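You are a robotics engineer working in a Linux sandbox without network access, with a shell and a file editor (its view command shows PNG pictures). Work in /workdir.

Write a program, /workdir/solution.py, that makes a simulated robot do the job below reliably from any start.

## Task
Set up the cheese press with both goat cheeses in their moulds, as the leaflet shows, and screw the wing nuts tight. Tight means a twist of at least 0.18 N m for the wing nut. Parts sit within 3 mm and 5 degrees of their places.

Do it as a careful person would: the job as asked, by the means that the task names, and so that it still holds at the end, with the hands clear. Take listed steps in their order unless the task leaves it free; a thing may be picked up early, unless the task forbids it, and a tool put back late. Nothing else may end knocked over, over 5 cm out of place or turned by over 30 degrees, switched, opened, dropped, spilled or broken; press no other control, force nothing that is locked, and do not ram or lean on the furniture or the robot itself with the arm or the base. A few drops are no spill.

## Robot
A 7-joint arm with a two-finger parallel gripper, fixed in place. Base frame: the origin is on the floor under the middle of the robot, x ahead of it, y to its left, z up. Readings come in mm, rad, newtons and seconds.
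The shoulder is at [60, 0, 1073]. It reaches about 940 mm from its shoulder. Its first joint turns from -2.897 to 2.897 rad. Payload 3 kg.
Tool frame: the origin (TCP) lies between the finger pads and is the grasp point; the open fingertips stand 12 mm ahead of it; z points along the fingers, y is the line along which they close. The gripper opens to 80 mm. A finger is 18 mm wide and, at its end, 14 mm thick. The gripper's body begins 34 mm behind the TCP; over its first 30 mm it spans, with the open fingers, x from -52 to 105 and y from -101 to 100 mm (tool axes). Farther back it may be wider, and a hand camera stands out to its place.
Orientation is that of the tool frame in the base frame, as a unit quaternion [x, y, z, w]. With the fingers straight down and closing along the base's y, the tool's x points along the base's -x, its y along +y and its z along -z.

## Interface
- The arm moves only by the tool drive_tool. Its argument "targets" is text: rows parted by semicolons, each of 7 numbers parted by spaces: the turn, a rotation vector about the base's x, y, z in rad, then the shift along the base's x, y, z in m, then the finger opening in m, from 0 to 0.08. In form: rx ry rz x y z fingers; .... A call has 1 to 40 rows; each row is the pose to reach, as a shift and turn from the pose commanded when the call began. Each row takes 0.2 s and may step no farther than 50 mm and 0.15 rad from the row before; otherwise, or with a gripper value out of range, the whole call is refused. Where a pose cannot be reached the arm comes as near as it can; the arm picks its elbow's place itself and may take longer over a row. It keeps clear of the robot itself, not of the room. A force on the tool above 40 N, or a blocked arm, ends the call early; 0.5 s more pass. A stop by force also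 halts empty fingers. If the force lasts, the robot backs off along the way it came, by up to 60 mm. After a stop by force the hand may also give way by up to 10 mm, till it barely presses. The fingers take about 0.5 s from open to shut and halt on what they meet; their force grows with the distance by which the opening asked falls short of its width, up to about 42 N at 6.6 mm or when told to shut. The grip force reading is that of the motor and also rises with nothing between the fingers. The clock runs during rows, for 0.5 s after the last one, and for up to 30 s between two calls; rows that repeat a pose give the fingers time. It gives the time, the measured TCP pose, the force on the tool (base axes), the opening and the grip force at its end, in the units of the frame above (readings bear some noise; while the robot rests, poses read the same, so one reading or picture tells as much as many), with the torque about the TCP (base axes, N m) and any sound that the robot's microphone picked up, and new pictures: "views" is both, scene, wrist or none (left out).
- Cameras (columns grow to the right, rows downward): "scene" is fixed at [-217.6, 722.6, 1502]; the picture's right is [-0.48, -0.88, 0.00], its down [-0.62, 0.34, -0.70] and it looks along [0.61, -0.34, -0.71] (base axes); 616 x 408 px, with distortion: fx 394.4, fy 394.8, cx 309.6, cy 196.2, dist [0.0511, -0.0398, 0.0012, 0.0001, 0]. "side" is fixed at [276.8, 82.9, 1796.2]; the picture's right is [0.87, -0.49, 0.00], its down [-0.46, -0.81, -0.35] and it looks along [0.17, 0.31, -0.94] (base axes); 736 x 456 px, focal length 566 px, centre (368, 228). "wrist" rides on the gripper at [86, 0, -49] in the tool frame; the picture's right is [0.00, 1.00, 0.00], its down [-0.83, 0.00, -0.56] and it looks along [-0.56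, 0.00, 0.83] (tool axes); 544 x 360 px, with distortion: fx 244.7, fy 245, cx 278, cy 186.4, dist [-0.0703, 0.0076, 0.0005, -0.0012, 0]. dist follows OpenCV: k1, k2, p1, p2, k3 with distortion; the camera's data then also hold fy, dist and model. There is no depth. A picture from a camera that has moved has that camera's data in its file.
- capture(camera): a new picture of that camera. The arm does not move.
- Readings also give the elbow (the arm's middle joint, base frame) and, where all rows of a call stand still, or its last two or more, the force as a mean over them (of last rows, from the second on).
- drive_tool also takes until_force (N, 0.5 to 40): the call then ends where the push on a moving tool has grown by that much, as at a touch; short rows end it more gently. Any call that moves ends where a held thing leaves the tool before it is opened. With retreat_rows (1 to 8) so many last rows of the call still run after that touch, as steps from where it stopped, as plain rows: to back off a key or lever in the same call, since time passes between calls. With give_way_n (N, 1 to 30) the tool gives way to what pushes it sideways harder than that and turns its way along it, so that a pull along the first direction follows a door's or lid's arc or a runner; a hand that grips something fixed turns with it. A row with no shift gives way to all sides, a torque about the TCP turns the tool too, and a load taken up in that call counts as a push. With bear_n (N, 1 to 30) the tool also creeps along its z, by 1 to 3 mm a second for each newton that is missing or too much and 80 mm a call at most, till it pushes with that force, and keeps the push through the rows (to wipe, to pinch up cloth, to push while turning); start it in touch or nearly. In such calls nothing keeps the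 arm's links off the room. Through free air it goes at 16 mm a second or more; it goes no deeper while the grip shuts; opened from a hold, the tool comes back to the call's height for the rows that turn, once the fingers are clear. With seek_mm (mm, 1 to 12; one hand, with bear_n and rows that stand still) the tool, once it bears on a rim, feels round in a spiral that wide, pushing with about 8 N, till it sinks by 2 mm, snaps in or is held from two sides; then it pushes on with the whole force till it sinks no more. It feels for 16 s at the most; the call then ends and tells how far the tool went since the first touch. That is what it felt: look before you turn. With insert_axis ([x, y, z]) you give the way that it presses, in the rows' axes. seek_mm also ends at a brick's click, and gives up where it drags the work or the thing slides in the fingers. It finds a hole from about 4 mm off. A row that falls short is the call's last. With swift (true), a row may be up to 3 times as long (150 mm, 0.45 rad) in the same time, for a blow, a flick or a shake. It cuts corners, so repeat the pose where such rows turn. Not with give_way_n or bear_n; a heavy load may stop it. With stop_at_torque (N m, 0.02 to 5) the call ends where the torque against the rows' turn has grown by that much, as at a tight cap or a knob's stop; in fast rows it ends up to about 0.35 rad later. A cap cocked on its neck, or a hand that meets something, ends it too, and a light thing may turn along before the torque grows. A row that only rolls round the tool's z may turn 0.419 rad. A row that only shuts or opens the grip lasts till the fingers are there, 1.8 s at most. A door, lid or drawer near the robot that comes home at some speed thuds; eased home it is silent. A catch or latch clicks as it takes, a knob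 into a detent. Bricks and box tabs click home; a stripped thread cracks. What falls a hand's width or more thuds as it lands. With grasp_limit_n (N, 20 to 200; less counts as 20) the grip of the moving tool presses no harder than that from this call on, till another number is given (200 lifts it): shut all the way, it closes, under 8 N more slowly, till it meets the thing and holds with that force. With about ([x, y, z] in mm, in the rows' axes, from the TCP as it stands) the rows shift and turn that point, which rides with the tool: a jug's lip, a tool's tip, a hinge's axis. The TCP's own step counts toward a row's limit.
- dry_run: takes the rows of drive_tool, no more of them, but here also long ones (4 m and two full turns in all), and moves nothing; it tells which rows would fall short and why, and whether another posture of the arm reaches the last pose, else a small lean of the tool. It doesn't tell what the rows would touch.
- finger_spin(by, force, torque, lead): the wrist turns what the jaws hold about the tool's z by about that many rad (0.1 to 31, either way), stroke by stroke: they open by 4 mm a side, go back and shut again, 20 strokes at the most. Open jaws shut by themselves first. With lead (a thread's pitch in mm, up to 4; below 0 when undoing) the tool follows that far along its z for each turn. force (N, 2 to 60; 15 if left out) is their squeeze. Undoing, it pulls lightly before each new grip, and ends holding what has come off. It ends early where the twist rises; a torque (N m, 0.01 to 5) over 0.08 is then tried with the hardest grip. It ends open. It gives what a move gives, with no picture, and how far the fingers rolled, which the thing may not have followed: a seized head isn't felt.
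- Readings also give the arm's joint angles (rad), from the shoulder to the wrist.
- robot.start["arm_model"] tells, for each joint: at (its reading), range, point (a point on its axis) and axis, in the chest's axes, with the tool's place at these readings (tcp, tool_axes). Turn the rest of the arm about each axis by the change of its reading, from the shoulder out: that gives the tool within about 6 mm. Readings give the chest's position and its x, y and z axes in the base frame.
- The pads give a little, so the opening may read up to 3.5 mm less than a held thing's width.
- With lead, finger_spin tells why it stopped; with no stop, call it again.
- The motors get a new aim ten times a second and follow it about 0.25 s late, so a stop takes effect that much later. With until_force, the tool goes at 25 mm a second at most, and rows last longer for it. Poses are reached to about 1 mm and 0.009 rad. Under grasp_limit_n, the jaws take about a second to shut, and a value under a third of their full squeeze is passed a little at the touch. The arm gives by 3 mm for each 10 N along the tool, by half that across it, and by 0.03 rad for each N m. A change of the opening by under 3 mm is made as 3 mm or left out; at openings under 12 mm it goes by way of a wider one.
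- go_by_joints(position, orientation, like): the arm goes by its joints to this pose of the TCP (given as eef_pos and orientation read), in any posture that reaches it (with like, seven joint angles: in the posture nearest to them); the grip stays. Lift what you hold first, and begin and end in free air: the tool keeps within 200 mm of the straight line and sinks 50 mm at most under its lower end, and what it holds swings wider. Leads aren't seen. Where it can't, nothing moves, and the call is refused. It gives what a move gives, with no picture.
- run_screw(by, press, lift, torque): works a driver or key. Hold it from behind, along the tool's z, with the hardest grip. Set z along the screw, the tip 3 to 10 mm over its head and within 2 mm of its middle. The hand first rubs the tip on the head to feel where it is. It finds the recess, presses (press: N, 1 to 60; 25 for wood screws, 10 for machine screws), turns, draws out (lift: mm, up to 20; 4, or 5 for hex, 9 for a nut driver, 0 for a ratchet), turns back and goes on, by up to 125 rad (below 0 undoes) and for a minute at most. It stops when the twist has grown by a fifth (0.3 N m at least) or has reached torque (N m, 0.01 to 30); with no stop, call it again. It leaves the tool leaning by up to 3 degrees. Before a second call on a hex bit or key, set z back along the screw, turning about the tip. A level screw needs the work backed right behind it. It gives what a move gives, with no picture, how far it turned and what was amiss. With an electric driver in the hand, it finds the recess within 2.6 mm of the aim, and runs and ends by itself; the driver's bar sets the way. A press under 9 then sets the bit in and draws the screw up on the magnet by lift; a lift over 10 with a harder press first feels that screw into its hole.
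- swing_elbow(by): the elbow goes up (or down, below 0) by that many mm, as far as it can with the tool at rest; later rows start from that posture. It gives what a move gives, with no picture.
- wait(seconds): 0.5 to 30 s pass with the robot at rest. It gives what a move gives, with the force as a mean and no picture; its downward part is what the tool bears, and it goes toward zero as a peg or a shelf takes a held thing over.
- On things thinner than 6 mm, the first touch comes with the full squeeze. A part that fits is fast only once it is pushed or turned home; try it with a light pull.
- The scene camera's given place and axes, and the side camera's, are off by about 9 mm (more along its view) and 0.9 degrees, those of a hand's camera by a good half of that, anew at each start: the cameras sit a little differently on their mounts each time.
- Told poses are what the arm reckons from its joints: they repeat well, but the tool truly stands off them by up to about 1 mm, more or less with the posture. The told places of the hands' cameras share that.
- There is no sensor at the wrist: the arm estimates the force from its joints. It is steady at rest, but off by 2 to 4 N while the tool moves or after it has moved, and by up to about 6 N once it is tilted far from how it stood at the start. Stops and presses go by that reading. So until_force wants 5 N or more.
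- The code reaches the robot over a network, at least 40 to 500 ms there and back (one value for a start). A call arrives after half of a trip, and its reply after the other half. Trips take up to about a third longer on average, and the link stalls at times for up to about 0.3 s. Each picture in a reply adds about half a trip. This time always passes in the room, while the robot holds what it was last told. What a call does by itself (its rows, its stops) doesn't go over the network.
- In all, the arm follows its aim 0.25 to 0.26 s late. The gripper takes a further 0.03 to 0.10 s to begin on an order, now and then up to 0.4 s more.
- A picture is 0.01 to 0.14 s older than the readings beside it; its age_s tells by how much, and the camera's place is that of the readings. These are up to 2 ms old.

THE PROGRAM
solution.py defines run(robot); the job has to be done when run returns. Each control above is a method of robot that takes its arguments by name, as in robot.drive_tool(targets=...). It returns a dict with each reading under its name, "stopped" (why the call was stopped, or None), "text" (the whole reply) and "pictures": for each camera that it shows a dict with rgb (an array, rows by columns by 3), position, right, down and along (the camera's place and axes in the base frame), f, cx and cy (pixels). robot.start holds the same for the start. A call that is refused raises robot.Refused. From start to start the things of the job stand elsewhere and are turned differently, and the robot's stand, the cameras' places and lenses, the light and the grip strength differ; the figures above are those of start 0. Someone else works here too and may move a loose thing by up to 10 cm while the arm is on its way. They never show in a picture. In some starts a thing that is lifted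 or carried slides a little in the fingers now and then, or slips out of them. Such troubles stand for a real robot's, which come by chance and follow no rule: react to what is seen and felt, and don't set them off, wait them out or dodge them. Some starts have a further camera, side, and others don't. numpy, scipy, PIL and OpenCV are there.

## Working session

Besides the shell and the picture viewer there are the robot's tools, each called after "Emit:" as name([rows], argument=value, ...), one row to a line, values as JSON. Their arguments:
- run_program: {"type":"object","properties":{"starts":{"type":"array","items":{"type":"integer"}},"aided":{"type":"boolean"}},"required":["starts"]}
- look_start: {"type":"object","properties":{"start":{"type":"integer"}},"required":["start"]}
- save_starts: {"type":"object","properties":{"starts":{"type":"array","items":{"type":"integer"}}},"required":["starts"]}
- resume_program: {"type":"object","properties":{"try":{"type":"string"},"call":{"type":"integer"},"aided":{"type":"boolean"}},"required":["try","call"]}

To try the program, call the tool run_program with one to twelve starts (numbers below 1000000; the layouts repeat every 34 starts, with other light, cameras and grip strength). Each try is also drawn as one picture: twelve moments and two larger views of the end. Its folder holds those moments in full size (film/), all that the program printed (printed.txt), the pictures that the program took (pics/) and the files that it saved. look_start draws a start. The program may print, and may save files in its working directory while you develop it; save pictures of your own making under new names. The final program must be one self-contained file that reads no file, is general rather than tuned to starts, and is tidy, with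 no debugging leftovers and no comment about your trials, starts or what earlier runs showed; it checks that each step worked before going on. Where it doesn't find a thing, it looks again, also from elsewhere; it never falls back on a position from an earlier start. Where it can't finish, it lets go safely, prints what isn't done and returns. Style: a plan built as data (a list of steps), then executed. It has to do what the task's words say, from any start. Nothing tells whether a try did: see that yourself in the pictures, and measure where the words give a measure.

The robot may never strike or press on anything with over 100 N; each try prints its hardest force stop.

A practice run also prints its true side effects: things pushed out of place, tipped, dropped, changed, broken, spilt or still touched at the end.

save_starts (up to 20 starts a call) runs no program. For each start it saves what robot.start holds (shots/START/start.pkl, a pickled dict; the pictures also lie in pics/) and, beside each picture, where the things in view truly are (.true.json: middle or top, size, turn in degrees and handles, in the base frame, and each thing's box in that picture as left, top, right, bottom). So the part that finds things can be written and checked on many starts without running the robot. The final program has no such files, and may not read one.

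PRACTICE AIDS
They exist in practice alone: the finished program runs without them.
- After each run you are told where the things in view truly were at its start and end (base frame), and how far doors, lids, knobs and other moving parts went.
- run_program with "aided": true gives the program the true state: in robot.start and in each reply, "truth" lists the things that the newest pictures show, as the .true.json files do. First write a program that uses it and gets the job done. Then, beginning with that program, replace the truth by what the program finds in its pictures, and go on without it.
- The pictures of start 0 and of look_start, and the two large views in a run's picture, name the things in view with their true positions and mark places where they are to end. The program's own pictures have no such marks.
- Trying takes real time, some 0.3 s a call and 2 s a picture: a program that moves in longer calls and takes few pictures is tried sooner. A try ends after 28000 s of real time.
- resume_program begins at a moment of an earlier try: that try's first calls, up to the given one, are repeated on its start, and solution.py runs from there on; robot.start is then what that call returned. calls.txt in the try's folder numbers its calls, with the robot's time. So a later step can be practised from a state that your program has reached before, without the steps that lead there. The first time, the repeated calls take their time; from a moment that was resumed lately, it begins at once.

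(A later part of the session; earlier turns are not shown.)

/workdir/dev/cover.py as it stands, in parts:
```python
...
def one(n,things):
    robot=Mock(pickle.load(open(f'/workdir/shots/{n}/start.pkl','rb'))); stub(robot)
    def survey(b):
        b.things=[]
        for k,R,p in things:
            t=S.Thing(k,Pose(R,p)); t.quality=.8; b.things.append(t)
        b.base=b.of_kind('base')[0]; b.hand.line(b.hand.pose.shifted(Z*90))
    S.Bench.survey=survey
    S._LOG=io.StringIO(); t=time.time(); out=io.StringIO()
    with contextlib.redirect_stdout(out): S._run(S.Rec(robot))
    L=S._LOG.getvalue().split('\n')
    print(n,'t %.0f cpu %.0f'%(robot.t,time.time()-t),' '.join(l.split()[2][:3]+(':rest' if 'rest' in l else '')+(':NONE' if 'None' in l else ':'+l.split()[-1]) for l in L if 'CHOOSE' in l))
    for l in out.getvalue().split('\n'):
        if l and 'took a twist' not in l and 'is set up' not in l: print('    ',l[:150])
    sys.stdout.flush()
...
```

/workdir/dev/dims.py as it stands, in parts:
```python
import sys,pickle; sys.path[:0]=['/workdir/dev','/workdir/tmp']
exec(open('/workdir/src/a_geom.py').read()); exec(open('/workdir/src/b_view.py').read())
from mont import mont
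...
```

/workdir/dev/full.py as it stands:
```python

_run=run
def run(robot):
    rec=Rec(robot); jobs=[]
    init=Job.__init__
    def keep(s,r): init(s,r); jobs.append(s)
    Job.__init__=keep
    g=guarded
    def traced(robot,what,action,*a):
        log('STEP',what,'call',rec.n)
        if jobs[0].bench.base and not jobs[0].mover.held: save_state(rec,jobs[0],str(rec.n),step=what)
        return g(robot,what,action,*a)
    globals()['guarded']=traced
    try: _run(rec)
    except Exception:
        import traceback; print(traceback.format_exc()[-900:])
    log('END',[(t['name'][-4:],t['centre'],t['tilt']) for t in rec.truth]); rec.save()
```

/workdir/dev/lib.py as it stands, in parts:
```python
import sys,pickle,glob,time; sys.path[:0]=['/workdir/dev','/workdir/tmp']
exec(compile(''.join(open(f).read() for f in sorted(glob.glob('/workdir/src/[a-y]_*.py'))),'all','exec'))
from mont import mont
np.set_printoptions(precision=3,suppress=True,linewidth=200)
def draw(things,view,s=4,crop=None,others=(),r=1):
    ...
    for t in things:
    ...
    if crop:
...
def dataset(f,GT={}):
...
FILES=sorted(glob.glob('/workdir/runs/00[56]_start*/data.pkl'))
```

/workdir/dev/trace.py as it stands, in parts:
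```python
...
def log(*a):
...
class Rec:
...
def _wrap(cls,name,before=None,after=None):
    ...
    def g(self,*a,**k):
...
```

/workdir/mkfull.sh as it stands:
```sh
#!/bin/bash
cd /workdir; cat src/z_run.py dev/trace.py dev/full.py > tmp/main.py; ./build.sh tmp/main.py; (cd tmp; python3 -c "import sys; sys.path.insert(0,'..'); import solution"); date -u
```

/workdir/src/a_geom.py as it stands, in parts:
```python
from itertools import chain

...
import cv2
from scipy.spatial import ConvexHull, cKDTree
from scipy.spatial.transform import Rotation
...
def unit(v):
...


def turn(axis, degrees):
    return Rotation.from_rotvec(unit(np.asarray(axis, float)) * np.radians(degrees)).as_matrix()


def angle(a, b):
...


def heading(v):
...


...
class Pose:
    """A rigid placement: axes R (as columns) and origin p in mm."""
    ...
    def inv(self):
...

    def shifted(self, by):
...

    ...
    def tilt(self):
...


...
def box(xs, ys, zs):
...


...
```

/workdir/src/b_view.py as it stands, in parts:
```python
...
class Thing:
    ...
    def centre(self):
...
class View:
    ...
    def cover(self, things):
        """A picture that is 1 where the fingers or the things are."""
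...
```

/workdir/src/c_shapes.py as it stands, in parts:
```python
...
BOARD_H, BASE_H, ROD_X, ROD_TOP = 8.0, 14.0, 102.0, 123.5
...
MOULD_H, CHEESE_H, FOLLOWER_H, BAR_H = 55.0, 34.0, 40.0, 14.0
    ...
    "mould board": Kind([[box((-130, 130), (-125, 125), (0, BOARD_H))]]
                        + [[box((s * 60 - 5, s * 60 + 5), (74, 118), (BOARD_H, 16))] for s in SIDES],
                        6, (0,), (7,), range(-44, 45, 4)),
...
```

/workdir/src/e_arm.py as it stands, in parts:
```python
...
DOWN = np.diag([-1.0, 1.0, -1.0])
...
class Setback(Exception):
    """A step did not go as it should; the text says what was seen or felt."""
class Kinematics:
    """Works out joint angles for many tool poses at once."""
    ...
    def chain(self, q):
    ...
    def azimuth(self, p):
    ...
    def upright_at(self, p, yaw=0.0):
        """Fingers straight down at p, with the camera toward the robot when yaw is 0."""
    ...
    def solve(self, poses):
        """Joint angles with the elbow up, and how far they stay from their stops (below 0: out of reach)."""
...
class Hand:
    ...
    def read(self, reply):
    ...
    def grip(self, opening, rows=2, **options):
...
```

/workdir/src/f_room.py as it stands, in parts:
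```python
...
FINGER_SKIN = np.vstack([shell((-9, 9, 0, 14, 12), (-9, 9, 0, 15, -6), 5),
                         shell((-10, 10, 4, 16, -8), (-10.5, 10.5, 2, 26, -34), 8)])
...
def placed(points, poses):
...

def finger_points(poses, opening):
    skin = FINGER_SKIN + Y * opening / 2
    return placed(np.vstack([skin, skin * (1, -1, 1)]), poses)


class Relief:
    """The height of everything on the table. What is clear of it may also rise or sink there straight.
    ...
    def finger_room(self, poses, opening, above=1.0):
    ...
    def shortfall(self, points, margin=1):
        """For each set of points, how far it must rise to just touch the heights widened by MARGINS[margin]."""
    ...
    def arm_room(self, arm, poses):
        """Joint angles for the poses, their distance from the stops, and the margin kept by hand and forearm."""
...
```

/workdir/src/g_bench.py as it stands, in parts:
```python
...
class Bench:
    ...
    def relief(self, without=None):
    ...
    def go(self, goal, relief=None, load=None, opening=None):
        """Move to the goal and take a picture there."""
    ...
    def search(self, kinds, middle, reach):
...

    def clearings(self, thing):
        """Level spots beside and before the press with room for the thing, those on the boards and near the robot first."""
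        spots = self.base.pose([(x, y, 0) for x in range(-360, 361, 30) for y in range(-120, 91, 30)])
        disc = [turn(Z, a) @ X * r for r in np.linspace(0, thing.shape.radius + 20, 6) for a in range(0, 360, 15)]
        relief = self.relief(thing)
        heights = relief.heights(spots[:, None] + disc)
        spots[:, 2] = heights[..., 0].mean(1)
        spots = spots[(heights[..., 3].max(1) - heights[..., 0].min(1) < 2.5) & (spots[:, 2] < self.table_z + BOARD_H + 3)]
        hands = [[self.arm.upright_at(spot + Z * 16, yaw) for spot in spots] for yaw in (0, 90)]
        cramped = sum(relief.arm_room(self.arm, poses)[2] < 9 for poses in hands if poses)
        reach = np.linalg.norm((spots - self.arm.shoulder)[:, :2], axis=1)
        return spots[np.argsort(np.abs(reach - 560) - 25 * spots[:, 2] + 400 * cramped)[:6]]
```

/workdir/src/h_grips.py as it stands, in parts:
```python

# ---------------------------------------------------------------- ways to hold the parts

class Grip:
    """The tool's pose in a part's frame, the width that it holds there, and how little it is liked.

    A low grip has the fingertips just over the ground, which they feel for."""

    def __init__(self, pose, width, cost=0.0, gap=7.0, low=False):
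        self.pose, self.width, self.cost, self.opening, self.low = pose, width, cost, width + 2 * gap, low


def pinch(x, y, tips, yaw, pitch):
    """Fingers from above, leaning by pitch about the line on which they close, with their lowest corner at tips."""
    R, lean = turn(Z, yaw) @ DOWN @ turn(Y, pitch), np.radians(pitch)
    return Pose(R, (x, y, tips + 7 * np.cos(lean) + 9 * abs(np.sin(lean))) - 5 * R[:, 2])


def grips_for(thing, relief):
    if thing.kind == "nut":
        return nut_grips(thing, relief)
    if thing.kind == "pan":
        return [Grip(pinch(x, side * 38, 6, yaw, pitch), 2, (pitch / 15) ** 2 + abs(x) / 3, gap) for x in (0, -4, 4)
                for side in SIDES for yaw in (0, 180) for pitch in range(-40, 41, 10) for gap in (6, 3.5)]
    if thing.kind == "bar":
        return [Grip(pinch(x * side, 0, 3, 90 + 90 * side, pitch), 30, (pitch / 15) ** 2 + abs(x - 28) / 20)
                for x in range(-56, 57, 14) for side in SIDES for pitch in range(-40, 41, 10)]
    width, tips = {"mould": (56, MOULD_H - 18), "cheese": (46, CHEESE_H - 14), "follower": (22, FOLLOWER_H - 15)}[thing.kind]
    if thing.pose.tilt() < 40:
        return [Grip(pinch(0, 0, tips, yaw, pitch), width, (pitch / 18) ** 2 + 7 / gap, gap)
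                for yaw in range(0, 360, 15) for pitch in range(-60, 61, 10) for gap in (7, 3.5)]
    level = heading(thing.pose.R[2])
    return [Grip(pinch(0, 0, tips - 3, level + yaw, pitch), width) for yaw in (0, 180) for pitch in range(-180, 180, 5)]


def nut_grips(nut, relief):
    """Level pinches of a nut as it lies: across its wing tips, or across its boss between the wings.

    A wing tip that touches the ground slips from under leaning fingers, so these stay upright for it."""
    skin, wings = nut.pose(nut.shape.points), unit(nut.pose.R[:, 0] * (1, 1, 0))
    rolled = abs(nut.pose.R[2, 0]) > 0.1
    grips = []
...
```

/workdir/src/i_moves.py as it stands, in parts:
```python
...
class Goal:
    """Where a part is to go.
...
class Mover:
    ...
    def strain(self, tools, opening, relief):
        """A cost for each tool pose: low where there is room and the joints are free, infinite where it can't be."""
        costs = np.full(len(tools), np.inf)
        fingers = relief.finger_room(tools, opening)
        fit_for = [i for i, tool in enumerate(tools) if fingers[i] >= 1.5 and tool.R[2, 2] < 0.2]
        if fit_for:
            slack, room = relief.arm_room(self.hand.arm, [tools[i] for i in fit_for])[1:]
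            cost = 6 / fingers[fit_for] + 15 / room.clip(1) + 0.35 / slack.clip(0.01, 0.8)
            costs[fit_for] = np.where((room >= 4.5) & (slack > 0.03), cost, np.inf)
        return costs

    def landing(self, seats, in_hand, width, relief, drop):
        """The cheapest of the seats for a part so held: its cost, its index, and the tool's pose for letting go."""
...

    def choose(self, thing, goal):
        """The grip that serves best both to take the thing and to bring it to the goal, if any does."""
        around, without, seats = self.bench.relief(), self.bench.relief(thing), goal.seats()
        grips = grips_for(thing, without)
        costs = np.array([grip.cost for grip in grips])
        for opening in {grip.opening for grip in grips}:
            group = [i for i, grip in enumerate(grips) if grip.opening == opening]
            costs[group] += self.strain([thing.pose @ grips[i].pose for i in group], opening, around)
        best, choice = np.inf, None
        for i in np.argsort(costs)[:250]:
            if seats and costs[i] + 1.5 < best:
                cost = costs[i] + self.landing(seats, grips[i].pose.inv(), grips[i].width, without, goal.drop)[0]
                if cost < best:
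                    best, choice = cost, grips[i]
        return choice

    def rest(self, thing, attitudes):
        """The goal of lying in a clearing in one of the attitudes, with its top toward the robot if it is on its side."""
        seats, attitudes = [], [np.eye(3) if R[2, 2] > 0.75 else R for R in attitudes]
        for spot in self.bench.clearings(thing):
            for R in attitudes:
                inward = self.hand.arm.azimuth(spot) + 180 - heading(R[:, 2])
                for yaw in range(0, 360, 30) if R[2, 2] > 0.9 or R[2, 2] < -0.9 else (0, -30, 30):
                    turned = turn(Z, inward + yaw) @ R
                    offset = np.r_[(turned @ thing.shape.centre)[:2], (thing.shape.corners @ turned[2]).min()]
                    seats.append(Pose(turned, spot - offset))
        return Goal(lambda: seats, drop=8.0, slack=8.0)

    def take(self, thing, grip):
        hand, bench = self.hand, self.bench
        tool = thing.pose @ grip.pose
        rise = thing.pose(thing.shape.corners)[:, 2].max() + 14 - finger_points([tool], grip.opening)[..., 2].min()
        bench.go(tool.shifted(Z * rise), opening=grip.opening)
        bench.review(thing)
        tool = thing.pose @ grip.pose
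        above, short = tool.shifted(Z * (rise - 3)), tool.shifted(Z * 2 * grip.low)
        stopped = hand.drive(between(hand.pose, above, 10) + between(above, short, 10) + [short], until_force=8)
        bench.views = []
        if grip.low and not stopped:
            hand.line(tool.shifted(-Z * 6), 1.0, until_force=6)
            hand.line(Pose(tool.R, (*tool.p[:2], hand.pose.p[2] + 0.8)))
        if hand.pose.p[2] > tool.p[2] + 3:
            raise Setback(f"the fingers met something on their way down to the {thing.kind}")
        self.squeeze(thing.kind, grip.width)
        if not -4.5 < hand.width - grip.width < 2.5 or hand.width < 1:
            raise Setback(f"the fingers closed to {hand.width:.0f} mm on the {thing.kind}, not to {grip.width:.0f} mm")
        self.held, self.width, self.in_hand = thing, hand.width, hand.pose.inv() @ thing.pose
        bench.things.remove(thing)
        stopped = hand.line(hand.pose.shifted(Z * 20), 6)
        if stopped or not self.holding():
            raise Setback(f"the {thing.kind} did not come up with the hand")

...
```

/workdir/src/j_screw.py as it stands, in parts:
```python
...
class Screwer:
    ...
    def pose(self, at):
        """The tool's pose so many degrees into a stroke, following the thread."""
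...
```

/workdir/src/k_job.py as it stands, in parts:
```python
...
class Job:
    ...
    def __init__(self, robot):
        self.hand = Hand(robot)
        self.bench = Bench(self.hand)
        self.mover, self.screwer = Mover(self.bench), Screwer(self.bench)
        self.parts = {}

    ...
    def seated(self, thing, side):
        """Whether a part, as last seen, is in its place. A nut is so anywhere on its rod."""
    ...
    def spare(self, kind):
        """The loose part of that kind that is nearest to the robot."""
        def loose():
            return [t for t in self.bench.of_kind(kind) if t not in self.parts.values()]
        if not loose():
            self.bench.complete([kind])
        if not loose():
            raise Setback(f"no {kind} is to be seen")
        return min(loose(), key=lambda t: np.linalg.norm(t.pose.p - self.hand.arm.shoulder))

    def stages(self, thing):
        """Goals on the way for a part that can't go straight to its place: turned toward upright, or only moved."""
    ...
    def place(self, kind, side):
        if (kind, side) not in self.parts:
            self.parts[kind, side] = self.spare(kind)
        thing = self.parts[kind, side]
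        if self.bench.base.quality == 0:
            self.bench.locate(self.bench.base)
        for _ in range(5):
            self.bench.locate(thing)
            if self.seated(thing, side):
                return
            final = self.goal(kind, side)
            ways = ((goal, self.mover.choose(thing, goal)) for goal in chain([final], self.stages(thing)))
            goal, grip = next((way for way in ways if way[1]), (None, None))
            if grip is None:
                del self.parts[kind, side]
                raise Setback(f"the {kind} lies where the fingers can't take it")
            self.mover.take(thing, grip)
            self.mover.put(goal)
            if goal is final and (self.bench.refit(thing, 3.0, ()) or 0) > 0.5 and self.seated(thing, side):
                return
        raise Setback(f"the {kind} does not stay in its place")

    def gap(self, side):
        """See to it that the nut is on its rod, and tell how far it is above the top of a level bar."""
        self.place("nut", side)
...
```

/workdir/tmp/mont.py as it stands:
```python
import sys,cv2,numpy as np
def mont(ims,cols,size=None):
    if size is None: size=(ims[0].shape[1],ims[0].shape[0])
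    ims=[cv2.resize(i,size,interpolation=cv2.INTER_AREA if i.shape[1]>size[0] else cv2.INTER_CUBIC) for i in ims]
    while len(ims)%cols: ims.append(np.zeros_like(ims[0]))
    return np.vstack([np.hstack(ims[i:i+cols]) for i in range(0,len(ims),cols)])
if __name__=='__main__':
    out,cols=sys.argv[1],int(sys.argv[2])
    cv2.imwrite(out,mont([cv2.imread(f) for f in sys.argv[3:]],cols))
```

View /workdir/tmp/v.png

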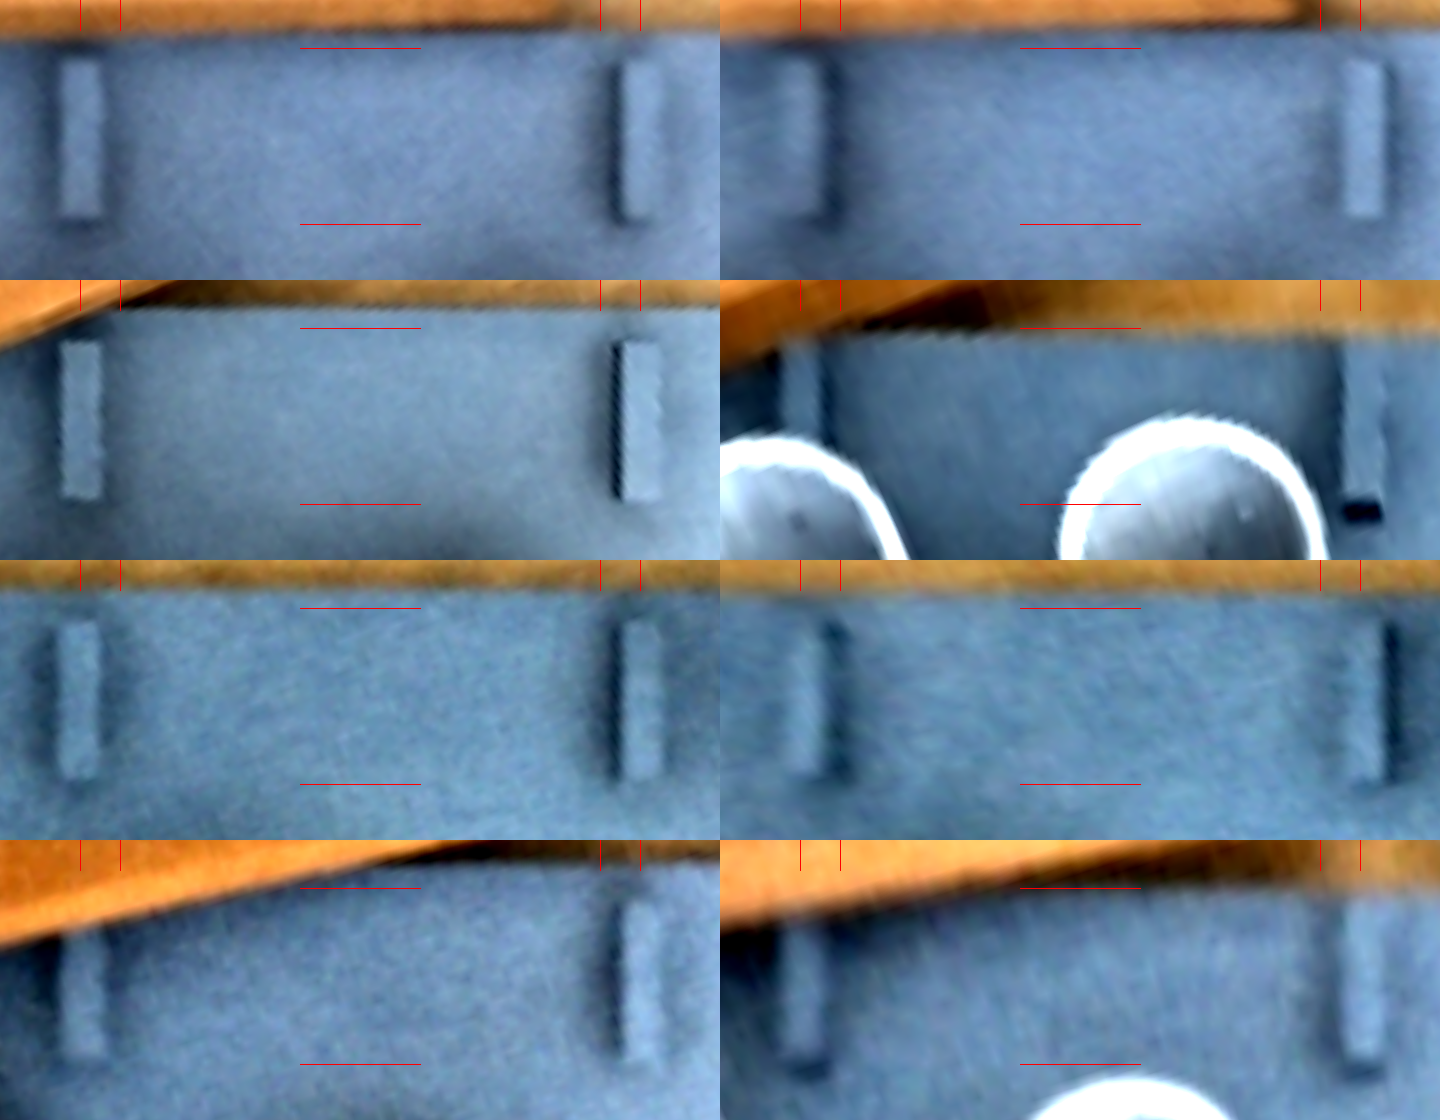

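```bash
cd /workdir && python3 - <<'E'
p='src/c_shapes.py'; s=open(p).read()
s=s.replace("box((s * 60 - 5, s * 60 + 5), (74, 118), (BOARD_H, 16))","box((s * 70 - 5, s * 70 + 5), (75, 115), (BOARD_H, 16))")
open(p,'w').write(s)

open('src/h_grips.py','w').write('''

# ---------------------------------------------------------------- ways to hold the parts

class Grip:
    """The tool's pose in a part's frame, the width that it holds there, and how little it is liked.

    A makeshift grip only serves to bring the part to where it can be taken better."""

    def __init__(self, pose, width, cost=0.0, gap=7.0, makeshift=False):
        self.pose, self.width, self.cost, self.opening, self.makeshift = pose, width, cost, width + 2 * gap, makeshift


def pinch(x, y, tips, yaw, pitch):
    """Fingers from above, leaning by pitch about the line on which they close, with their lowest corner at tips."""
    R, lean = turn(Z, yaw) @ DOWN @ turn(Y, pitch), np.radians(pitch)
    return Pose(R, (x, y, tips + 7 * np.cos(lean) + 9 * abs(np.sin(lean))) - 5 * R[:, 2])


def grips_for(thing, relief):
    if thing.kind == "nut":
        return nut_grips(thing, relief)
    if thing.kind == "pan":
        return [Grip(pinch(x, side * 38, 6, yaw, pitch), 2, (pitch / 15) ** 2 + abs(x) / 3, gap) for x in (0, -4, 4)
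                for side in SIDES for yaw in (0, 180) for pitch in range(-40, 41, 10) for gap in (6, 3.5)]
    if thing.kind == "bar":
        return [Grip(pinch(x * side, 0, BAR_H - depth, 90 + 90 * side, pitch), 30,
                     (pitch / 15) ** 2 + abs(x - 14) / 20 + 30 / depth + 7 / gap, gap)
                for x in range(-70, 71, 14) for side in SIDES for pitch in range(-40, 41, 10)
                for depth in (11, 9, 7, 5.5, 4) if depth > 3.9 + abs(pitch) / 15 for gap in (7, 4.5)]
    width, tips = {"mould": (56, MOULD_H - 18), "cheese": (46, CHEESE_H - 14), "follower": (22, FOLLOWER_H - 15)}[thing.kind]
    if thing.pose.tilt() < 40:
        return [Grip(pinch(0, 0, tips, yaw, pitch), width, (pitch / 18) ** 2 + 7 / gap, gap)
                for yaw in range(0, 360, 15) for pitch in range(-60, 61, 10) for gap in (7, 3.5)]
    level = heading(thing.pose.R[2])
    return [Grip(pinch(0, 0, tips - 3, level + yaw, pitch), width) for yaw in (0, 180) for pitch in range(-180, 180, 5)]


def bite(tools, points):
    """How closing jaws meet the points, for each tool pose: the middle and the width of what they hold, how far
    within its pad the weaker contact lies, and a cost for contacts that are askew, pointed or off the pads' middle."""
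    x, y, z = np.moveaxis(placed(points, [tool.inv() for tool in tools]), -1, 0)
    depth = np.minimum(9 - np.abs(x), 12 - z)
    fronts = np.array([np.where(depth > -1, side * y, -99) for side in SIDES])
    reach = fronts.max(-1)
    touched = (fronts > reach[..., None] - 0.8) & (depth > 0)
    low, high = (sign * np.where(touched, sign * np.array([x, z])[:, None], 99).min(-1) for sign in (1, -1))
    width = reach.sum(0)
    askew = np.degrees(np.arctan2(np.linalg.norm((low.max(1) - high.min(1)).clip(0), axis=0), width))
    cost = (askew / 12) ** 2 + 4 / (2 + (high - low)[0].max(0).clip(0)) + np.abs(high + low)[0].max(0) / 16
    return (reach[1] - reach[0]) / 2, width, np.where(touched, depth, 0).max(-1).min(0) * (askew < 24), cost


def nut_grips(nut, relief):
    """Level pinches of a nut as it lies, from all sides and as low as the ground lets the fingers go.

    Only those across both wing tips, or across the boss of an upright nut, can set it on a rod."""
    points, wings = nut.pose(nut.shape.points), heading(nut.pose.R[:, 0])
    ways = [(yaw, along, lift, pitch) for yaw in range(0, 360, 15) for along in range(-16, 17, 4) for lift in (0, 7, 12)
            for pitch in (0, -5, 5, -15, 15, -25, 25, -35, 35, -45, 45)]
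    tools = [pinch(*(nut.centre() + turn(Z, wings + yaw) @ X * along)[:2], points[:, 2].min() + lift, wings + yaw, pitch)
             for yaw, along, lift, pitch in ways]
    middles, widths, holds, _ = bite(tools, points)
    keep = np.flatnonzero(holds > 2)
    tools = [tools[i] @ Pose(p=Y * middles[i]) for i in keep]
    grips = []
    for gap in (10.0, 6.0, 3.0):
        swept = np.concatenate([finger_points(tools, widths[keep] + 2 * g) for g in (0, gap / 2, gap)], 1)
        raised = [tool.shifted(Z * rise) for tool, rise in zip(tools, (relief.shortfall(swept) + 1.2).clip(0))]
        for i, tool, _, width, hold, cost in zip(keep, raised, *bite(raised, points)):
            yaw, _, _, pitch = ways[i]
            if hold > min(2 + 0.07 * abs(pitch), 3.2) and width > widths[i] - 2:
                proper = width > 40 if yaw % 180 == 90 else yaw % 180 == 0 and width > 17 and nut.pose.tilt() < 25
                cost += 8 / hold + (pitch / 45) ** 2 + 3 / gap
                grips.append(Grip(nut.pose.inv() @ tool, width, cost, gap, not proper))
    return grips
''')

p='src/f_room.py'; s=open(p).read()
s=s.replace('''def finger_points(poses, opening):
    skin = FINGER_SKIN + Y * opening / 2
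    return placed(np.vstack([skin, skin * (1, -1, 1)]), poses)
''','''def finger_points(poses, opening):
    """Points on both fingers at each pose, for one opening or one for each."""
    skin = FINGER_SKIN + Y * np.reshape(opening, (-1, 1, 1)) / 2
    return placed(np.concatenate([skin, skin * (1, -1, 1)], 1), poses)
''')
open(p,'w').write(s)

p='src/i_moves.py'; s=open(p).read()
s=s.replace('''        """A cost for each tool pose: low where there is room and the joints are free, infinite where it can't be."""''','''        """A cost for each tool pose: low where there is room and the joints are free, infinite where it can't be."""''')
old=s[s.index('    def choose(self, thing, goal):'):s.index('    def rest(self')]
new='''    def choose(self, thing, goals):
        """The first of the goals that can be reached, and the grip that serves best to take the thing there."""
        without = self.bench.relief(thing)
        grips = grips_for(thing, without) or [Grip(Pose(), 0, np.inf)]
        costs = self.strain([thing.pose @ g.pose for g in grips], [g.opening for g in grips], self.bench.relief())
        costs += [grip.cost for grip in grips]
        for goal in goals:
            best, choice, seats = np.inf, None, goal.seats()
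            fit_for = [i for i in np.argsort(costs) if not (goal.guides and grips[i].makeshift)]
            for i in fit_for[:250]:
                if seats and costs[i] + 1.5 < best:
                    cost = costs[i] + self.landing(seats, grips[i].pose.inv(), grips[i].width, without, goal.drop)[0]
                    if cost < best:
                        best, choice = cost, grips[i]
            if choice:
                return goal, choice
        raise Setback(f"the {thing.kind} lies where the fingers can't take it")

'''
s=s.replace(old,new)
s=s.replace("else (0, -30, 30):","else range(-60, 121, 30):")
s=s.replace('''        above, short = tool.shifted(Z * (rise - 3)), tool.shifted(Z * 2 * grip.low)
''','''        low = bench.relief(thing).shortfall(finger_points([tool], grip.opening))[0] > -2.5
        above, short = tool.shifted(Z * (rise - 3)), tool.shifted(Z * 2 * low)
''').replace("if grip.low and not stopped:","if low and not stopped:")
s=s.replace('''    def take(self, thing, grip):
''','''    def take(self, thing, grip):
        """Pick the thing up. Fingertips that have to be just over the ground feel for it first."""
''')
s=s.replace('''        if not -4.5 < hand.width - grip.width < 2.5 or hand.width < 1:''','''        if hand.width < 1 or not (grip.makeshift or -4.5 < hand.width - grip.width < 2.5):''')
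open(p,'w').write(s)

p='src/k_job.py'; s=open(p).read()
old=s[s.index('            ways = (('):s.index('            self.mover.take(thing, grip)')]
s=s.replace(old,'''            goal, grip = self.mover.choose(thing, chain([final], self.stages(thing)))
''')
s=s.replace('''        if (kind, side) not in self.parts:
            self.parts[kind, side] = self.spare(kind)
        thing = self.parts[kind, side]
''','''        """Bring a part into its place, unless it is there; after a setback, its twin is tried first."""
        thing = self.parts.pop((kind, side), None) or self.spare(kind)
        self.tries[thing] += 1
''')
s=s.replace('''            if self.seated(thing, side):
                return
''','''            if self.seated(thing, side):
                break
''').replace('''> 0.5 and self.seated(thing, side):
                return
        raise Setback(f"the {kind} does not stay in its place")
''','''> 0.5 and self.seated(thing, side):
                break
        else:
            raise Setback(f"the {kind} does not stay in its place")
        self.parts[kind, side] = thing
''')
s=s.replace("self.parts = {}","self.parts, self.tries = {}, Counter()")
s=s.replace('''        """The loose part of that kind that is nearest to the robot."""''','''        """The loose part of that kind to take next: the least tried, and of those the nearest to the robot."""''')
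s=s.replace("key=lambda t: np.linalg.norm(t.pose.p - self.hand.arm.shoulder))","key=lambda t: (self.tries[t], np.linalg.norm(t.pose.p - self.hand.arm.shoulder)))")
open(p,'w').write(s)
p='src/a_geom.py'; s=open(p).read()
s=s.replace("from itertools import chain","from collections import Counter\nfrom itertools import chain").replace("from scipy.spatial import ConvexHull, cKDTree","from scipy.spatial import ConvexHull")
open(p,'w').write(s)

p='src/g_bench.py'; s=open(p).read()
s=s.replace('''        """Level spots beside and before the press with room for the thing, those on the boards and near the robot first."""''','''        """Level spots beside and before the press with room for the thing, those near it and within easy reach first."""''')
s=s.replace('''        return spots[np.argsort(np.abs(reach - 560) - 25 * spots[:, 2] + 400 * cramped)[:6]]''','''        way = np.linalg.norm(spots - thing.pose.p, axis=1)
        return spots[np.argsort(way + 3 * (np.abs(reach - 560) - 120).clip(0) + 400 * cramped)[:4]]''')
open(p,'w').write(s)
p='dev/trace.py'; s=open(p).read()
import re
s=re.sub(r"_wrap\(Mover,'choose'.*\n","_wrap(Mover,'choose',None,lambda s,x,r,t,goals:log('CHOOSE',t.kind,'final' if r[0].guides else 'rest','w%.0f o%.0f c%.1f %s lean %.0f'%(r[1].width,r[1].opening,r[1].cost,'makeshift'*r[1].makeshift,angle((t.pose@r[1].pose).R[:,2],-Z))))\n",s)
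open(p,'w').write(s)
p='dev/cover.py'; s=open(p).read()
s=s.replace("' '.join(l.split()[2][:3]+(':rest' if 'rest' in l else '')+(':NONE' if 'None' in l else ':'+l.split()[-1]) for l in L if 'CHOOSE' in l))","' '.join(l.split()[2][:3]+(':rest' if 'rest' in l else '')+':'+l.split()[-1]+('(%s)'%' '.join(l.split()[4:7]) if l.split()[2] in('nut','bar') else '') for l in L if 'CHOOSE' in l))")
s=s.replace("for l in out.getvalue().split('\\n'):","for l in dict.fromkeys(out.getvalue().split('\\n')):").replace("and 'is set up' not in l","and 'is set up' not in l and 'Not done' not in l")
open(p,'w').write(s)
E
cat > cover.sh <<'E'
#!/bin/bash
cd /workdir; export OMP_NUM_THREADS=1 OPENBLAS_NUM_THREADS=1; (python3 dev/cover.py 4 6 11 13 18 19 20 > tmp/c1.txt 2>&1 & python3 dev/cover.py 26 29 31 33 7 8 9 > tmp/c2.txt 2>&1; wait); cat tmp/c1.txt tmp/c2.txt
E
chmod +x cover.sh; ./mkfull.sh && ./cover.sh
```

```text
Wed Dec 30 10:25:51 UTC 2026
4 t 620 cpu 23 pan:2 mou:0 mou:1 che:2 che:20 fol:0 fol:0 bar:1(w30 o44 c4.4) nut:5(w46 o66 c1.9) nut:rest:25(w13 o33 c2.3) nut:0(w45 o65 c4.4)
6 t 696 cpu 43 pan:14 mou:0 mou:0 che:1 che:0 fol:10 fol:39 bar:1(w30 o44 c4.4) nut:rest:15(w45 o65 c3.5) nut:35(w46 o66 c3.7) nut:5(w46 o66 c2.1) nut:35(w46 o66 c3.7)
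     Trying to set a wing nut on the left rod: there is no clear way for the hand.
11 t 253 cpu 19 pan:1 mou:0 mou:0 che:0 che:0 fol:1 fol:20
     Trying to lay the bar over the rods: the bar lies where the fingers can't take it.
13 t 573 cpu 32 pan:2 mou:0 mou:0 che:1 che:1 fol:0 fol:0 bar:1(w30 o44 c3.7) nut:0(w46 o66 c1.8) nut:5(w46 o66 c2.1)
18 t 618 cpu 35 pan:1 mou:1 mou:0 che:0 che:1 fol:0 fol:1 bar:1(w30 o44 c3.7) nut:rest:0(w22 o42 c4.5) nut:0(w46 o66 c1.8) nut:5(w46 o66 c2.0)
19 t 658 cpu 44 pan:1 mou:0 mou:0 che:0 che:0 fol:0 fol:16 bar:1(w30 o44 c3.7) nut:rest:15(w13 o33 c2.2) nut:0(w45 o65 c4.0) nut:rest:45(w15 o35 c5.9) nut:0(w45 o65 c3.4)
20 t 242 cpu 22 pan:5 mou:0 mou:0 che:0 che:1 fol:1 fol:9
     Trying to lay the bar over the rods: the bar lies where the fingers can't take it.
26 t 643 cpu 35 pan:6 mou:0 mou:0 che:0 che:1 fol:1 fol:6 bar:10(w30 o44 c4.2) nut:rest:5(w13 o33 c2.2) nut:0(w46 o66 c1.8) nut:rest:25(w13 o33 c2.3) nut:0(w45 o65 c4.7)
29 t 623 cpu 30 pan:8 mou:1 mou:14 che:9 che:17 fol:1 fol:1 bar:1(w30 o44 c8.5) nut:rest:0(w12 o32 c2.6) nut:0(w45 o65 c4.9) nut:5(w44 o64 c5.8)
31 t 602 cpu 31 pan:10 mou:0 mou:0 che:1 che:1 fol:0 fol:1 bar:1(w30 o44 c3.7) nut:5(w46 o66 c1.9) nut:5(w46 o66 c1.9)
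33 t 255 cpu 23 pan:1 mou:0 mou:0 che:0 che:1 fol:0 fol:18
     Trying to lay the bar over the rods: the bar lies where the fingers can't take it.
     UNREACHABLE [ 413.82   718.479 1020.   ]
7 t 576 cpu 29 pan:1 mou:0 mou:0 che:1 che:7 fol:13 fol:1 bar:1(w30 o44 c3.7) nut:5(w46 o66 c2.0) nut:0(w46 o66 c4.9)
8 t 367 cpu 46 pan:6 mou:0 mou:16 che:0 che:1 fol:1 fol:10 bar:4(w30 o44 c3.7) nut:rest:15(w13 o33 c2.8) nut:5(w45 o65 c4.1)
     Trying to set a wing nut on the left rod: the nut lies where the fingers can't take it.
     Trying to set a wing nut on the right rod: the nut lies where the fingers can't take it.
9 t 249 cpu 22 pan:1 mou:0 mou:0 che:1 che:1 fol:0 fol:1
     Trying to lay the bar over the rods: the bar lies where the fingers can't take it.
```

```bash
cd /workdir && cat > tmp/b4.py <<'E'
import sys; sys.path.insert(0,'/workdir/dev')
from lib import *
import re
for f in FILES:
    n=int(re.search(r'start(\d+)',f).group(1))
    if n not in (11,20,33,9): continue
    V,T,M=dataset(f); base=[t for t in T if t.kind=='base'][0]; bar=[t for t in T if t.kind=='bar'][0]
    arm=Kinematics(pickle.load(open(f'/workdir/shots/{n}/start.pkl','rb')))
    keep=[t for t in T if t.kind in('base','leaflet','curd board','mould board','bar')]; ra=Relief(keep,740)
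    print(n,'r at -118,0,118',[round(np.hypot(*(bar.pose(X*x)-arm.shoulder)[:2])) for x in (-118,0,118)],'axis rel',round(heading(bar.pose.R[:,0])-arm.azimuth(bar.pose.p)),'z lean out',round(np.degrees(np.arcsin(bar.pose.R[:,2]@unit((bar.pose.p-arm.shoulder)*(1,1,0))))))
    for dl in (-30,-20,-10,0,10,20,30):
        row=[]
        for x in range(-105,106,15):
            C=[(d,p,g,Pose(turn(X,dl),(0,0,14-d/2))@pinch(x,0,-d/2,yaw,p)) for d in (11,8,5.5) for p in range(-50,51,10) for yaw in (0,180) for g in (7,4.5)]
            tools=[bar.pose@c[3] for c in C]; fr=ra.finger_room(tools,[30+2*c[2]+abs(dl)/5 for c in C]); j,sl,room=ra.arm_room(arm,tools)
            ok=(fr>=1.5)&(sl>.03)&(room>=4.5)
            row.append('%2.0f/%-2d'%max((c[0],-abs(c[1])) for c,o in zip(C,ok) if o) if ok.any() else '  r  ' if not (sl>.03).any() else '  f  ' if not ((fr>=1.5)&(sl>.03)).any() else '  b  ')
        print('  %3d'%dl,' '.join('%-6s'%r for r in row))
E
python3 tmp/b4.py
```

```text
11 r at -118,0,118 [784, 834, 897] axis rel 61 z lean out 16
  -30   f      f      f      f      f      f      f      f      f      f      f      f      r      r      r   
  -20  8/0    8/0    8/0    8/-10  8/-10  8/-20  8/-30   f      b      r      r      r      r      r      r   
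  -10   b      b      b      b      b      r      r      r      r      r      r      r      r      r      r   
    0   r      r      r      r      r      r      r      r      r      r      r      r      r      r      r   
   10   r      r      r      r      r      r      r      r      r      r      r      r      r      r      r   
   20   r      r      r      r      r      r      r      r      r      r      r      r      r      r      r   
   30   r      r      r      r      r      r      r      r      r      r      r      r      r      r      r   
20 r at -118,0,118 [792, 790, 805] axis rel 87 z lean out 6
  -30   f      f      f      f      f      f      f      f      f      f      f      f     6/-40  8/0   11/-10
  -20  6/-10  8/-10  8/0     b      f      f      f      f      f     6/-10  6/0    6/0   11/-20 11/0   11/0  
  -10 11/-10 11/0   11/0    8/-10  8/-10  8/0    8/0     f     6/-20 11/0   11/0   11/0   11/0   11/0   11/0  
    0   r      r      r      r      r      r      r      r      r      r      r      r      r      r      r   
   10   r      r      r      r      r      r      r      r      r      r      r      r      r      r      r   
   20   r      r      r      r      r      r      r      r      r      r      r      r      r      r      r   
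   30   r      r      r      r      r      r      r      r      r      r      r      r      r      r      r   
33 r at -118,0,118 [819, 825, 847] axis rel 83 z lean out 28
  -30   r      r      r      r      r      r      r      r      r      r      r      r      r      r      r   
  -20   r      r      r      r      r      r      r      r      r      r      r      r      r      r      r   
  -10   r      r      r      r      r      r      r      r      r      r      r      r      r      r      r   
    0   r      r      r      r      r      r      r      r      r      r      r      r      r      r      r   
   10   r      r      r      r      r      r      r      r      r      r      r      r      r      r      r   
   20   r      r      r      r      r      r      r      r      r      r      r      r      r      r      r   
   30   r      r      r      r      r      r      r      r      r      r      r      r      r      r      r   
9 r at -118,0,118 [753, 754, 773] axis rel 85 z lean out 27
  -30  8/0    8/0   11/-10 11/-10 11/0   11/0   11/0   11/0    8/-10 11/-30 11/0   11/0   11/0   11/0   11/0  
  -20 11/0   11/0   11/0   11/0   11/0   11/0   11/0   11/0   11/0   11/0   11/0   11/0   11/0   11/0   11/0  
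  -10   r      r      r      r      r      r      r      r      r      r      r      r      r      r      r   
    0   r      r      r      r      r      r      r      r      r      r      r      r      r      r      r   
   10   r      r      r      r      r      r      r      r      r      r      r      r      r      r      r   
   20   r      r      r      r      r      r      r      r      r      r      r      r      r      r      r   
   30   r      r      r      r      r      r      r      r      r      r      r      r      r      r      r   
```

```bash
cd /workdir && python3 - <<'E'
p='src/a_geom.py'; s=open(p).read()
s=s.replace('''    return Rotation.from_rotvec(unit(np.asarray(axis, float)) * np.radians(degrees)).as_matrix()
''','''    return cv2.Rodrigues(unit(np.asarray(axis, float)) * np.radians(degrees))[0]
''')
open(p,'w').write(s)

p='src/h_grips.py'; s=open(p).read()
old=s[s.index('''        return [Grip(pinch(x * side, 0, BAR_H'''):s.index('    width, tips = {"mould"')]
s=s.replace(old,"        return list(bar_grips())\n")
s=s.replace('''def bite(''','''def bar_grips():
    """Pinches across the bar, also shallow ones, and askew ones that take it by two opposite edges."""
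    for roll, depth, x, side, pitch, gap in product(range(-40, 41, 10), (11, 8, 5.5, 4), range(-105, 106, 15), SIDES,
                                                    (0, -15, 15, -35, 35), (7, 4.5)):
        cos, sin = np.cos(np.radians(roll)), abs(np.sin(np.radians(roll)))
        if depth > 3.9 + abs(pitch) / 15:
            tool = pinch(x * side, 0, BAR_H / 2 * cos - 15 * sin - depth, 90 + 90 * side, pitch)
            cost = (pitch / 15) ** 2 + (roll / 10) ** 2 + abs(x - 15) / 20 + 30 / depth + 7 / gap
            yield Grip(Pose(turn(X, roll), Z * BAR_H / 2) @ tool, 30 * cos + BAR_H * sin, cost, gap,
                       abs(roll) > 10 or abs(x) > 70)


def bite(''')
open(p,'w').write(s)
p='src/a_geom.py'; s=open(p).read()
s=s.replace("from itertools import chain","from itertools import chain, product")
open(p,'w').write(s)

p='src/i_moves.py'; s=open(p).read()
old=s[s.index('    def choose(self'):s.index('    def take(self')]
new='''    def choose(self, thing, goals):
        """The first of the goals that can be reached, and the grip that serves best to take the thing there."""
        around, without = self.bench.relief(), self.bench.relief(thing)
        every = sorted(grips_for(thing, without), key=lambda grip: grip.cost)
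        for goal in goals:
            best, choice, seats = np.inf, None, goal.seats()
            grips = [grip for grip in every if seats and not (goal.guides and grip.makeshift)]
            while grips and grips[0].cost + 4 < best:
                batch, grips = grips[:500], grips[500:]
                costs = self.strain([thing.pose @ g.pose for g in batch], [g.opening for g in batch], around)
                costs += [grip.cost for grip in batch]
                for i in np.argsort(costs)[:100]:
                    if costs[i] + 2 < best:
                        cost = costs[i] + self.landing(seats, batch[i].pose.inv(), batch[i].width, without, goal.drop)[0]
                        if cost < best:
                            best, choice = cost, batch[i]
            if choice:
                return goal, choice
        raise Setback(f"the {thing.kind} lies where the fingers can't take it")

    def rest(self, thing, attitudes):
        """The goal of lying in a clearing in one of the attitudes, with its top toward the robot if it is on its side."""
        relief, seats = self.bench.relief(thing), []
        for spot, R, yaw in product(self.bench.clearings(thing, relief), attitudes, range(-60, 121, 30)):
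            R = np.eye(3) if R[2, 2] > 0.75 else R
            R = turn(Z, self.hand.arm.azimuth(spot) + 180 - heading(R[:, 2]) + yaw) @ R
            seat = Pose(R, spot - np.r_[(R @ thing.shape.centre)[:2], (thing.shape.corners @ R[2]).min()])
            if len(seats) < 36 and relief.heights(seat(thing.shape.skin)).max() < spot[2] + 2.5:
                seats.append(seat)
        return Goal(lambda: seats, drop=8.0, slack=8.0)

'''
s=s.replace(old,new)
open(p,'w').write(s)

p='src/g_bench.py'; s=open(p).read()
old=s[s.index('    def clearings(self'):]
new='''    def clearings(self, thing, relief):
        """Level spots beside and before the press, those near the thing and within easy reach first."""
        spots = self.base.pose([(x, y, 0) for x in range(-360, 361, 30) for y in range(-90, 91, 30)])
        heights = relief.heights(spots[:, None] + [turn(Z, a) @ X * r for r in range(0, 49, 8) for a in range(0, 360, 15)])
        spots[:, 2] = heights[..., 0].mean(1)
        spots = spots[(heights[..., 3].max(1) - heights[..., 0].min(1) < 2.5) & (spots[:, 2] < self.table_z + BOARD_H + 3)]
        hands = [[self.arm.upright_at(spot + Z * 16, yaw) for spot in spots] for yaw in (0, 90)]
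        cramped = sum(relief.arm_room(self.arm, poses)[2] < 9 for poses in hands if poses)
        reach = np.linalg.norm((spots - self.arm.shoulder)[:, :2], axis=1)
        way = np.linalg.norm(spots - thing.pose.p, axis=1)
        return spots[np.argsort(way + 3 * (np.abs(reach - 560) - 120).clip(0) + 400 * cramped)]
'''
s=s.replace(old,new)
open(p,'w').write(s)
E
./mkfull.sh && ./cover.sh
```

```text
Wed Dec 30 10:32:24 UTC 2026
4 t 617 cpu 30 pan:2 mou:0 mou:1 che:2 che:20 fol:0 fol:0 bar:1(w30 o44 c4.5) nut:5(w46 o66 c1.9) nut:rest:25(w13 o33 c2.3) nut:0(w45 o65 c4.4)
6 t 681 cpu 43 pan:14 mou:0 mou:0 che:1 che:0 fol:10 fol:39 bar:1(w30 o44 c3.7) nut:rest:15(w45 o65 c3.5) nut:35(w46 o66 c3.7) nut:5(w46 o66 c2.1) nut:35(w46 o66 c3.7)
     Trying to set a wing nut on the left rod: there is no clear way for the hand.
11 t 253 cpu 27 pan:1 mou:0 mou:0 che:0 che:0 fol:1 fol:20
     Trying to lay the bar over the rods: the bar lies where the fingers can't take it.
13 t 569 cpu 31 pan:2 mou:0 mou:0 che:1 che:1 fol:0 fol:0 bar:1(w30 o44 c3.7) nut:0(w46 o66 c1.8) nut:5(w46 o66 c2.1)
18 t 619 cpu 34 pan:1 mou:1 mou:0 che:0 che:1 fol:0 fol:1 bar:1(w30 o44 c3.7) nut:rest:0(w22 o42 c4.5) nut:0(w46 o66 c1.8) nut:0(w46 o66 c1.9)
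19 t 659 cpu 37 pan:1 mou:0 mou:0 che:0 che:0 fol:0 fol:16 bar:1(w30 o44 c3.7) nut:rest:15(w13 o33 c2.2) nut:0(w45 o65 c4.0) nut:rest:45(w15 o35 c5.9) nut:0(w45 o65 c3.4)
20 t 992 cpu 130 pan:5 mou:0 mou:0 che:0 che:1 fol:1 fol:9 bar:5(w32 o46 c6.5) nut:rest:25(w25 o45 c3.4) nut:rest:5(w23 o43 c2.4) nut:rest:5(w23 o43 c2.4) nut:rest:5(w23 o43 c2.4) nut:rest:5(w23 o43 c2.4) nut:0(w45 o65 c3.9) nut:rest:5(w23 o43 c2.4) nut:rest:5(w23 o43 c2.4) nut:rest:5(w23 o43 c2.4) nut:rest:5(w23 o43 c2.4) nut:rest:5(w23 o43 c2.4) nut:rest:5(w23 o43 c2.4) nut:rest:5(w23 o43 c2.4) nut:rest:5(w23 o43 c2.4) nut:rest:5(w23 o43 c2.4) nut:rest:5(w23 o43 c2.4) nut:rest:5(w23 o43 c2.4) nut:rest:5(w23 o43 c2.4) nut:rest:5(w23 o43 c2.4) nut:rest:5(w23 o43 c2.4) nut:rest:5(w23 o43 c2.4) nut:rest:5(w23 o43 c2.4) nut:rest:5(w23 o43 c2.4) nut:rest:5(w23 o43 c2.4) nut:rest:5(w23 o43 c2.4) nut:rest:5(w23 o43 c2.4) nut:rest:5(w23 o43 c2.4) nut:rest:5(w23 o43 c2.4) nut:rest:5(w23 o43 c2.4) nut:rest:5(w23 o43 c2.4) nut:rest:5(w23 o43 c2.4)
     Trying to set a wing nut on the left rod: the nut does not stay in its place.
     Trying to set a wing nut on the right rod: the nut does not stay in its place.
26 t 646 cpu 40 pan:6 mou:0 mou:0 che:0 che:1 fol:1 fol:6 bar:11(w32 o46 c4.7) nut:rest:5(w13 o33 c2.2) nut:0(w46 o66 c1.8) nut:rest:25(w13 o33 c2.3) nut:0(w45 o65 c4.7)
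29 t 624 cpu 32 pan:8 mou:1 mou:14 che:9 che:17 fol:1 fol:1 bar:1(w30 o44 c8.5) nut:rest:0(w12 o32 c2.6) nut:0(w45 o65 c4.9) nut:5(w44 o64 c5.8)
31 t 609 cpu 31 pan:10 mou:0 mou:0 che:1 che:1 fol:0 fol:1 bar:1(w30 o44 c3.7) nut:5(w46 o66 c1.9) nut:5(w46 o66 c1.9)
33 t 251 cpu 33 pan:1 mou:0 mou:0 che:0 che:1 fol:0 fol:18
     Trying to lay the bar over the rods: the bar lies where the fingers can't take it.
     UNREACHABLE [ 413.82   718.479 1020.   ]
7 t 578 cpu 29 pan:1 mou:0 mou:0 che:1 che:7 fol:13 fol:1 bar:1(w30 o44 c3.7) nut:5(w46 o66 c2.0) nut:0(w46 o66 c4.9)
8 t 370 cpu 46 pan:6 mou:0 mou:16 che:0 che:1 fol:1 fol:10 bar:4(w30 o44 c3.7) nut:rest:15(w13 o33 c2.8) nut:5(w45 o65 c4.2)
     Trying to set a wing nut on the left rod: the nut lies where the fingers can't take it.
     Trying to set a wing nut on the right rod: the nut lies where the fingers can't take it.
9 t 634 cpu 35 pan:1 mou:0 mou:0 che:1 che:1 fol:0 fol:1 bar:rest:15(w33 o47 c13.5) bar:0(w30 o44 c3.7) nut:rest:0(w14 o34 c2.1) nut:0(w45 o65 c4.2) nut:5(w45 o65 c5.2)
```

```bash
cd /workdir && cat > tmp/b5.py <<'E'
import sys; sys.path.insert(0,'/workdir/dev')
from lib import *
import re
for f in FILES:
    n=int(re.search(r'start(\d+)',f).group(1))
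    if n not in (11,33,8): continue
    V,T,M=dataset(f); base=[t for t in T if t.kind=='base'][0]
    th=[t for t in T if t.kind=='bar'][0] if n!=8 else [t for t in T if t.kind=='nut' and t.pose.tilt()>120][0]
    arm=Kinematics(pickle.load(open(f'/workdir/shots/{n}/start.pkl','rb')))
    keep=[t for t in T if t.kind in('base','leaflet','curd board','mould board')]; ra=Relief(keep+[th],740)
    G=grips_for(th,Relief(keep,740)); tools=[th.pose@g.pose for g in G]
    fr=ra.finger_room(tools,[g.opening for g in G]); i=np.flatnonzero(fr>=1.5)
    j,sl,room=ra.arm_room(arm,[tools[k] for k in i])
    print(n,len(G),'fingers',len(i),'reach',(sl>.03).sum(),'body',((sl>.03)&(room>=4.5)).sum(),'rooms',np.unique(room[sl>.03],return_counts=True),'best slack',sl.max())
    for k in sorted(i[(sl>.03)&(room>=4.5)],key=lambda k:G[k].cost)[:4]: print('   ',G[k].cost,G[k].pose.p.round(0),G[k].pose.R[:,2].round(2))
    if n==8:
        lf=[t for t in T if t.kind=='leaflet'][0]
        print('nut in leaflet frame',lf.pose.inv()(th.centre()),'wings rel',heading(lf.pose.R.T@th.pose.R[:,0]),'radial rel',arm.azimuth(th.pose.p)-heading(lf.pose.R[:,0]))
        print(sorted({(round(heading(lf.pose.R.T@tools[k].R[:,1])%180),round(G[k].width)) for k in i}))
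E
python3 tmp/b5.py
```

```text
11 7560 fingers 714 reach 12 body 0 rooms (array([-1.]), array([12])) best slack 0.30565031606195736
33 7560 fingers 1648 reach 0 body 0 rooms (array([], dtype=float64), array([], dtype=int64)) best slack -0.12315341085894538
8 288 fingers 278 reach 24 body 0 rooms (array([-1.,  0.,  3.]), array([ 9, 12,  3])) best slack 0.5558659171383356
nut in leaflet frame [188.095 -32.032   5.185] wings rel -153.32659286553516 radial rel 70.0456349307069
[(12, 45), (72, 23), (87, 23), (102, 22), (132, 22), (132, 23), (147, 23), (162, 23), (162, 25), (177, 28)]
```

```bash
cd /workdir && cat > tmp/b6.py <<'E'
import sys; sys.path.insert(0,'/workdir/dev')
from lib import *
for n in (33,11,8,19,6,28,0):
    st=pickle.load(open(f'/workdir/shots/{n}/start.pkl','rb')); arm=Kinematics(st)
    out=[]
    for a in (-10,0,5,10,15,20,30,40,50,60):
        rs=np.arange(700,930,2.); P=[Pose(turn(Y,-a)@DOWN,(arm.shoulder[0]+r,arm.shoulder[1],757)) for r in rs]
        sl=arm.solve(P)[1]; out.append((a,int(rs[sl>.03].max())))
    print(n,arm.shoulder.round(0),out)
print(arm.range.round(2).tolist(), np.linalg.norm(np.diff(arm.points,axis=0),axis=1))
print([int(pickle.load(open(f'/workdir/shots/{n}/start.pkl','rb'))['chest position'][2]) for n in range(40)])
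E
python3 tmp/b6.py
```

```text
33 [  60.    0. 1073.] [(-10, 762), (0, 798), (5, 814), (10, 830), (15, 844), (20, 856), (30, 874), (40, 886), (50, 888), (60, 880)]
11 [  60.    0. 1073.] [(-10, 762), (0, 798), (5, 814), (10, 830), (15, 842), (20, 856), (30, 874), (40, 886), (50, 888), (60, 880)]
8 [  60.    0. 1073.] [(-10, 762), (0, 798), (5, 814), (10, 830), (15, 842), (20, 856), (30, 874), (40, 886), (50, 888), (60, 880)]
19 [  60.   -0. 1073.] [(-10, 762), (0, 798), (5, 814), (10, 830), (15, 842), (20, 856), (30, 874), (40, 886), (50, 888), (60, 880)]
6 [  60.    0. 1073.] [(-10, 762), (0, 798), (5, 814), (10, 830), (15, 844), (20, 856), (30, 874), (40, 886), (50, 888), (60, 880)]
28 [  60.   -0. 1073.] [(-10, 762), (0, 798), (5, 814), (10, 828), (15, 842), (20, 856), (30, 874), (40, 886), (50, 888), (60, 880)]
0 [  60.   -0. 1073.] [(-10, 762), (0, 798), (5, 814), (10, 830), (15, 844), (20, 856), (30, 874), (40, 886), (50, 888), (60, 880)]
[[-2.86, 2.86], [-1.73, 1.73], [-2.86, 2.86], [0.1, 3.04], [-2.86, 2.86], [-0.58, 3.12], [-3.65, 2.08]] [  0.    316.002  82.52  392.754   0.    138.538]
[1073, 1073, 1073, 1072, 1072, 1072, 1072, 1073, 1073, 1073, 1073, 1072, 1073, 1073, 1072, 1072, 1072, 1073, 1073, 1073, 1072, 1073, 1073, 1073, 1072, 1073, 1073, 1072, 1073, 1073, 1073, 1073, 1073, 1073, 1073, 1073, 1072, 1073, 1073, 1073]
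```

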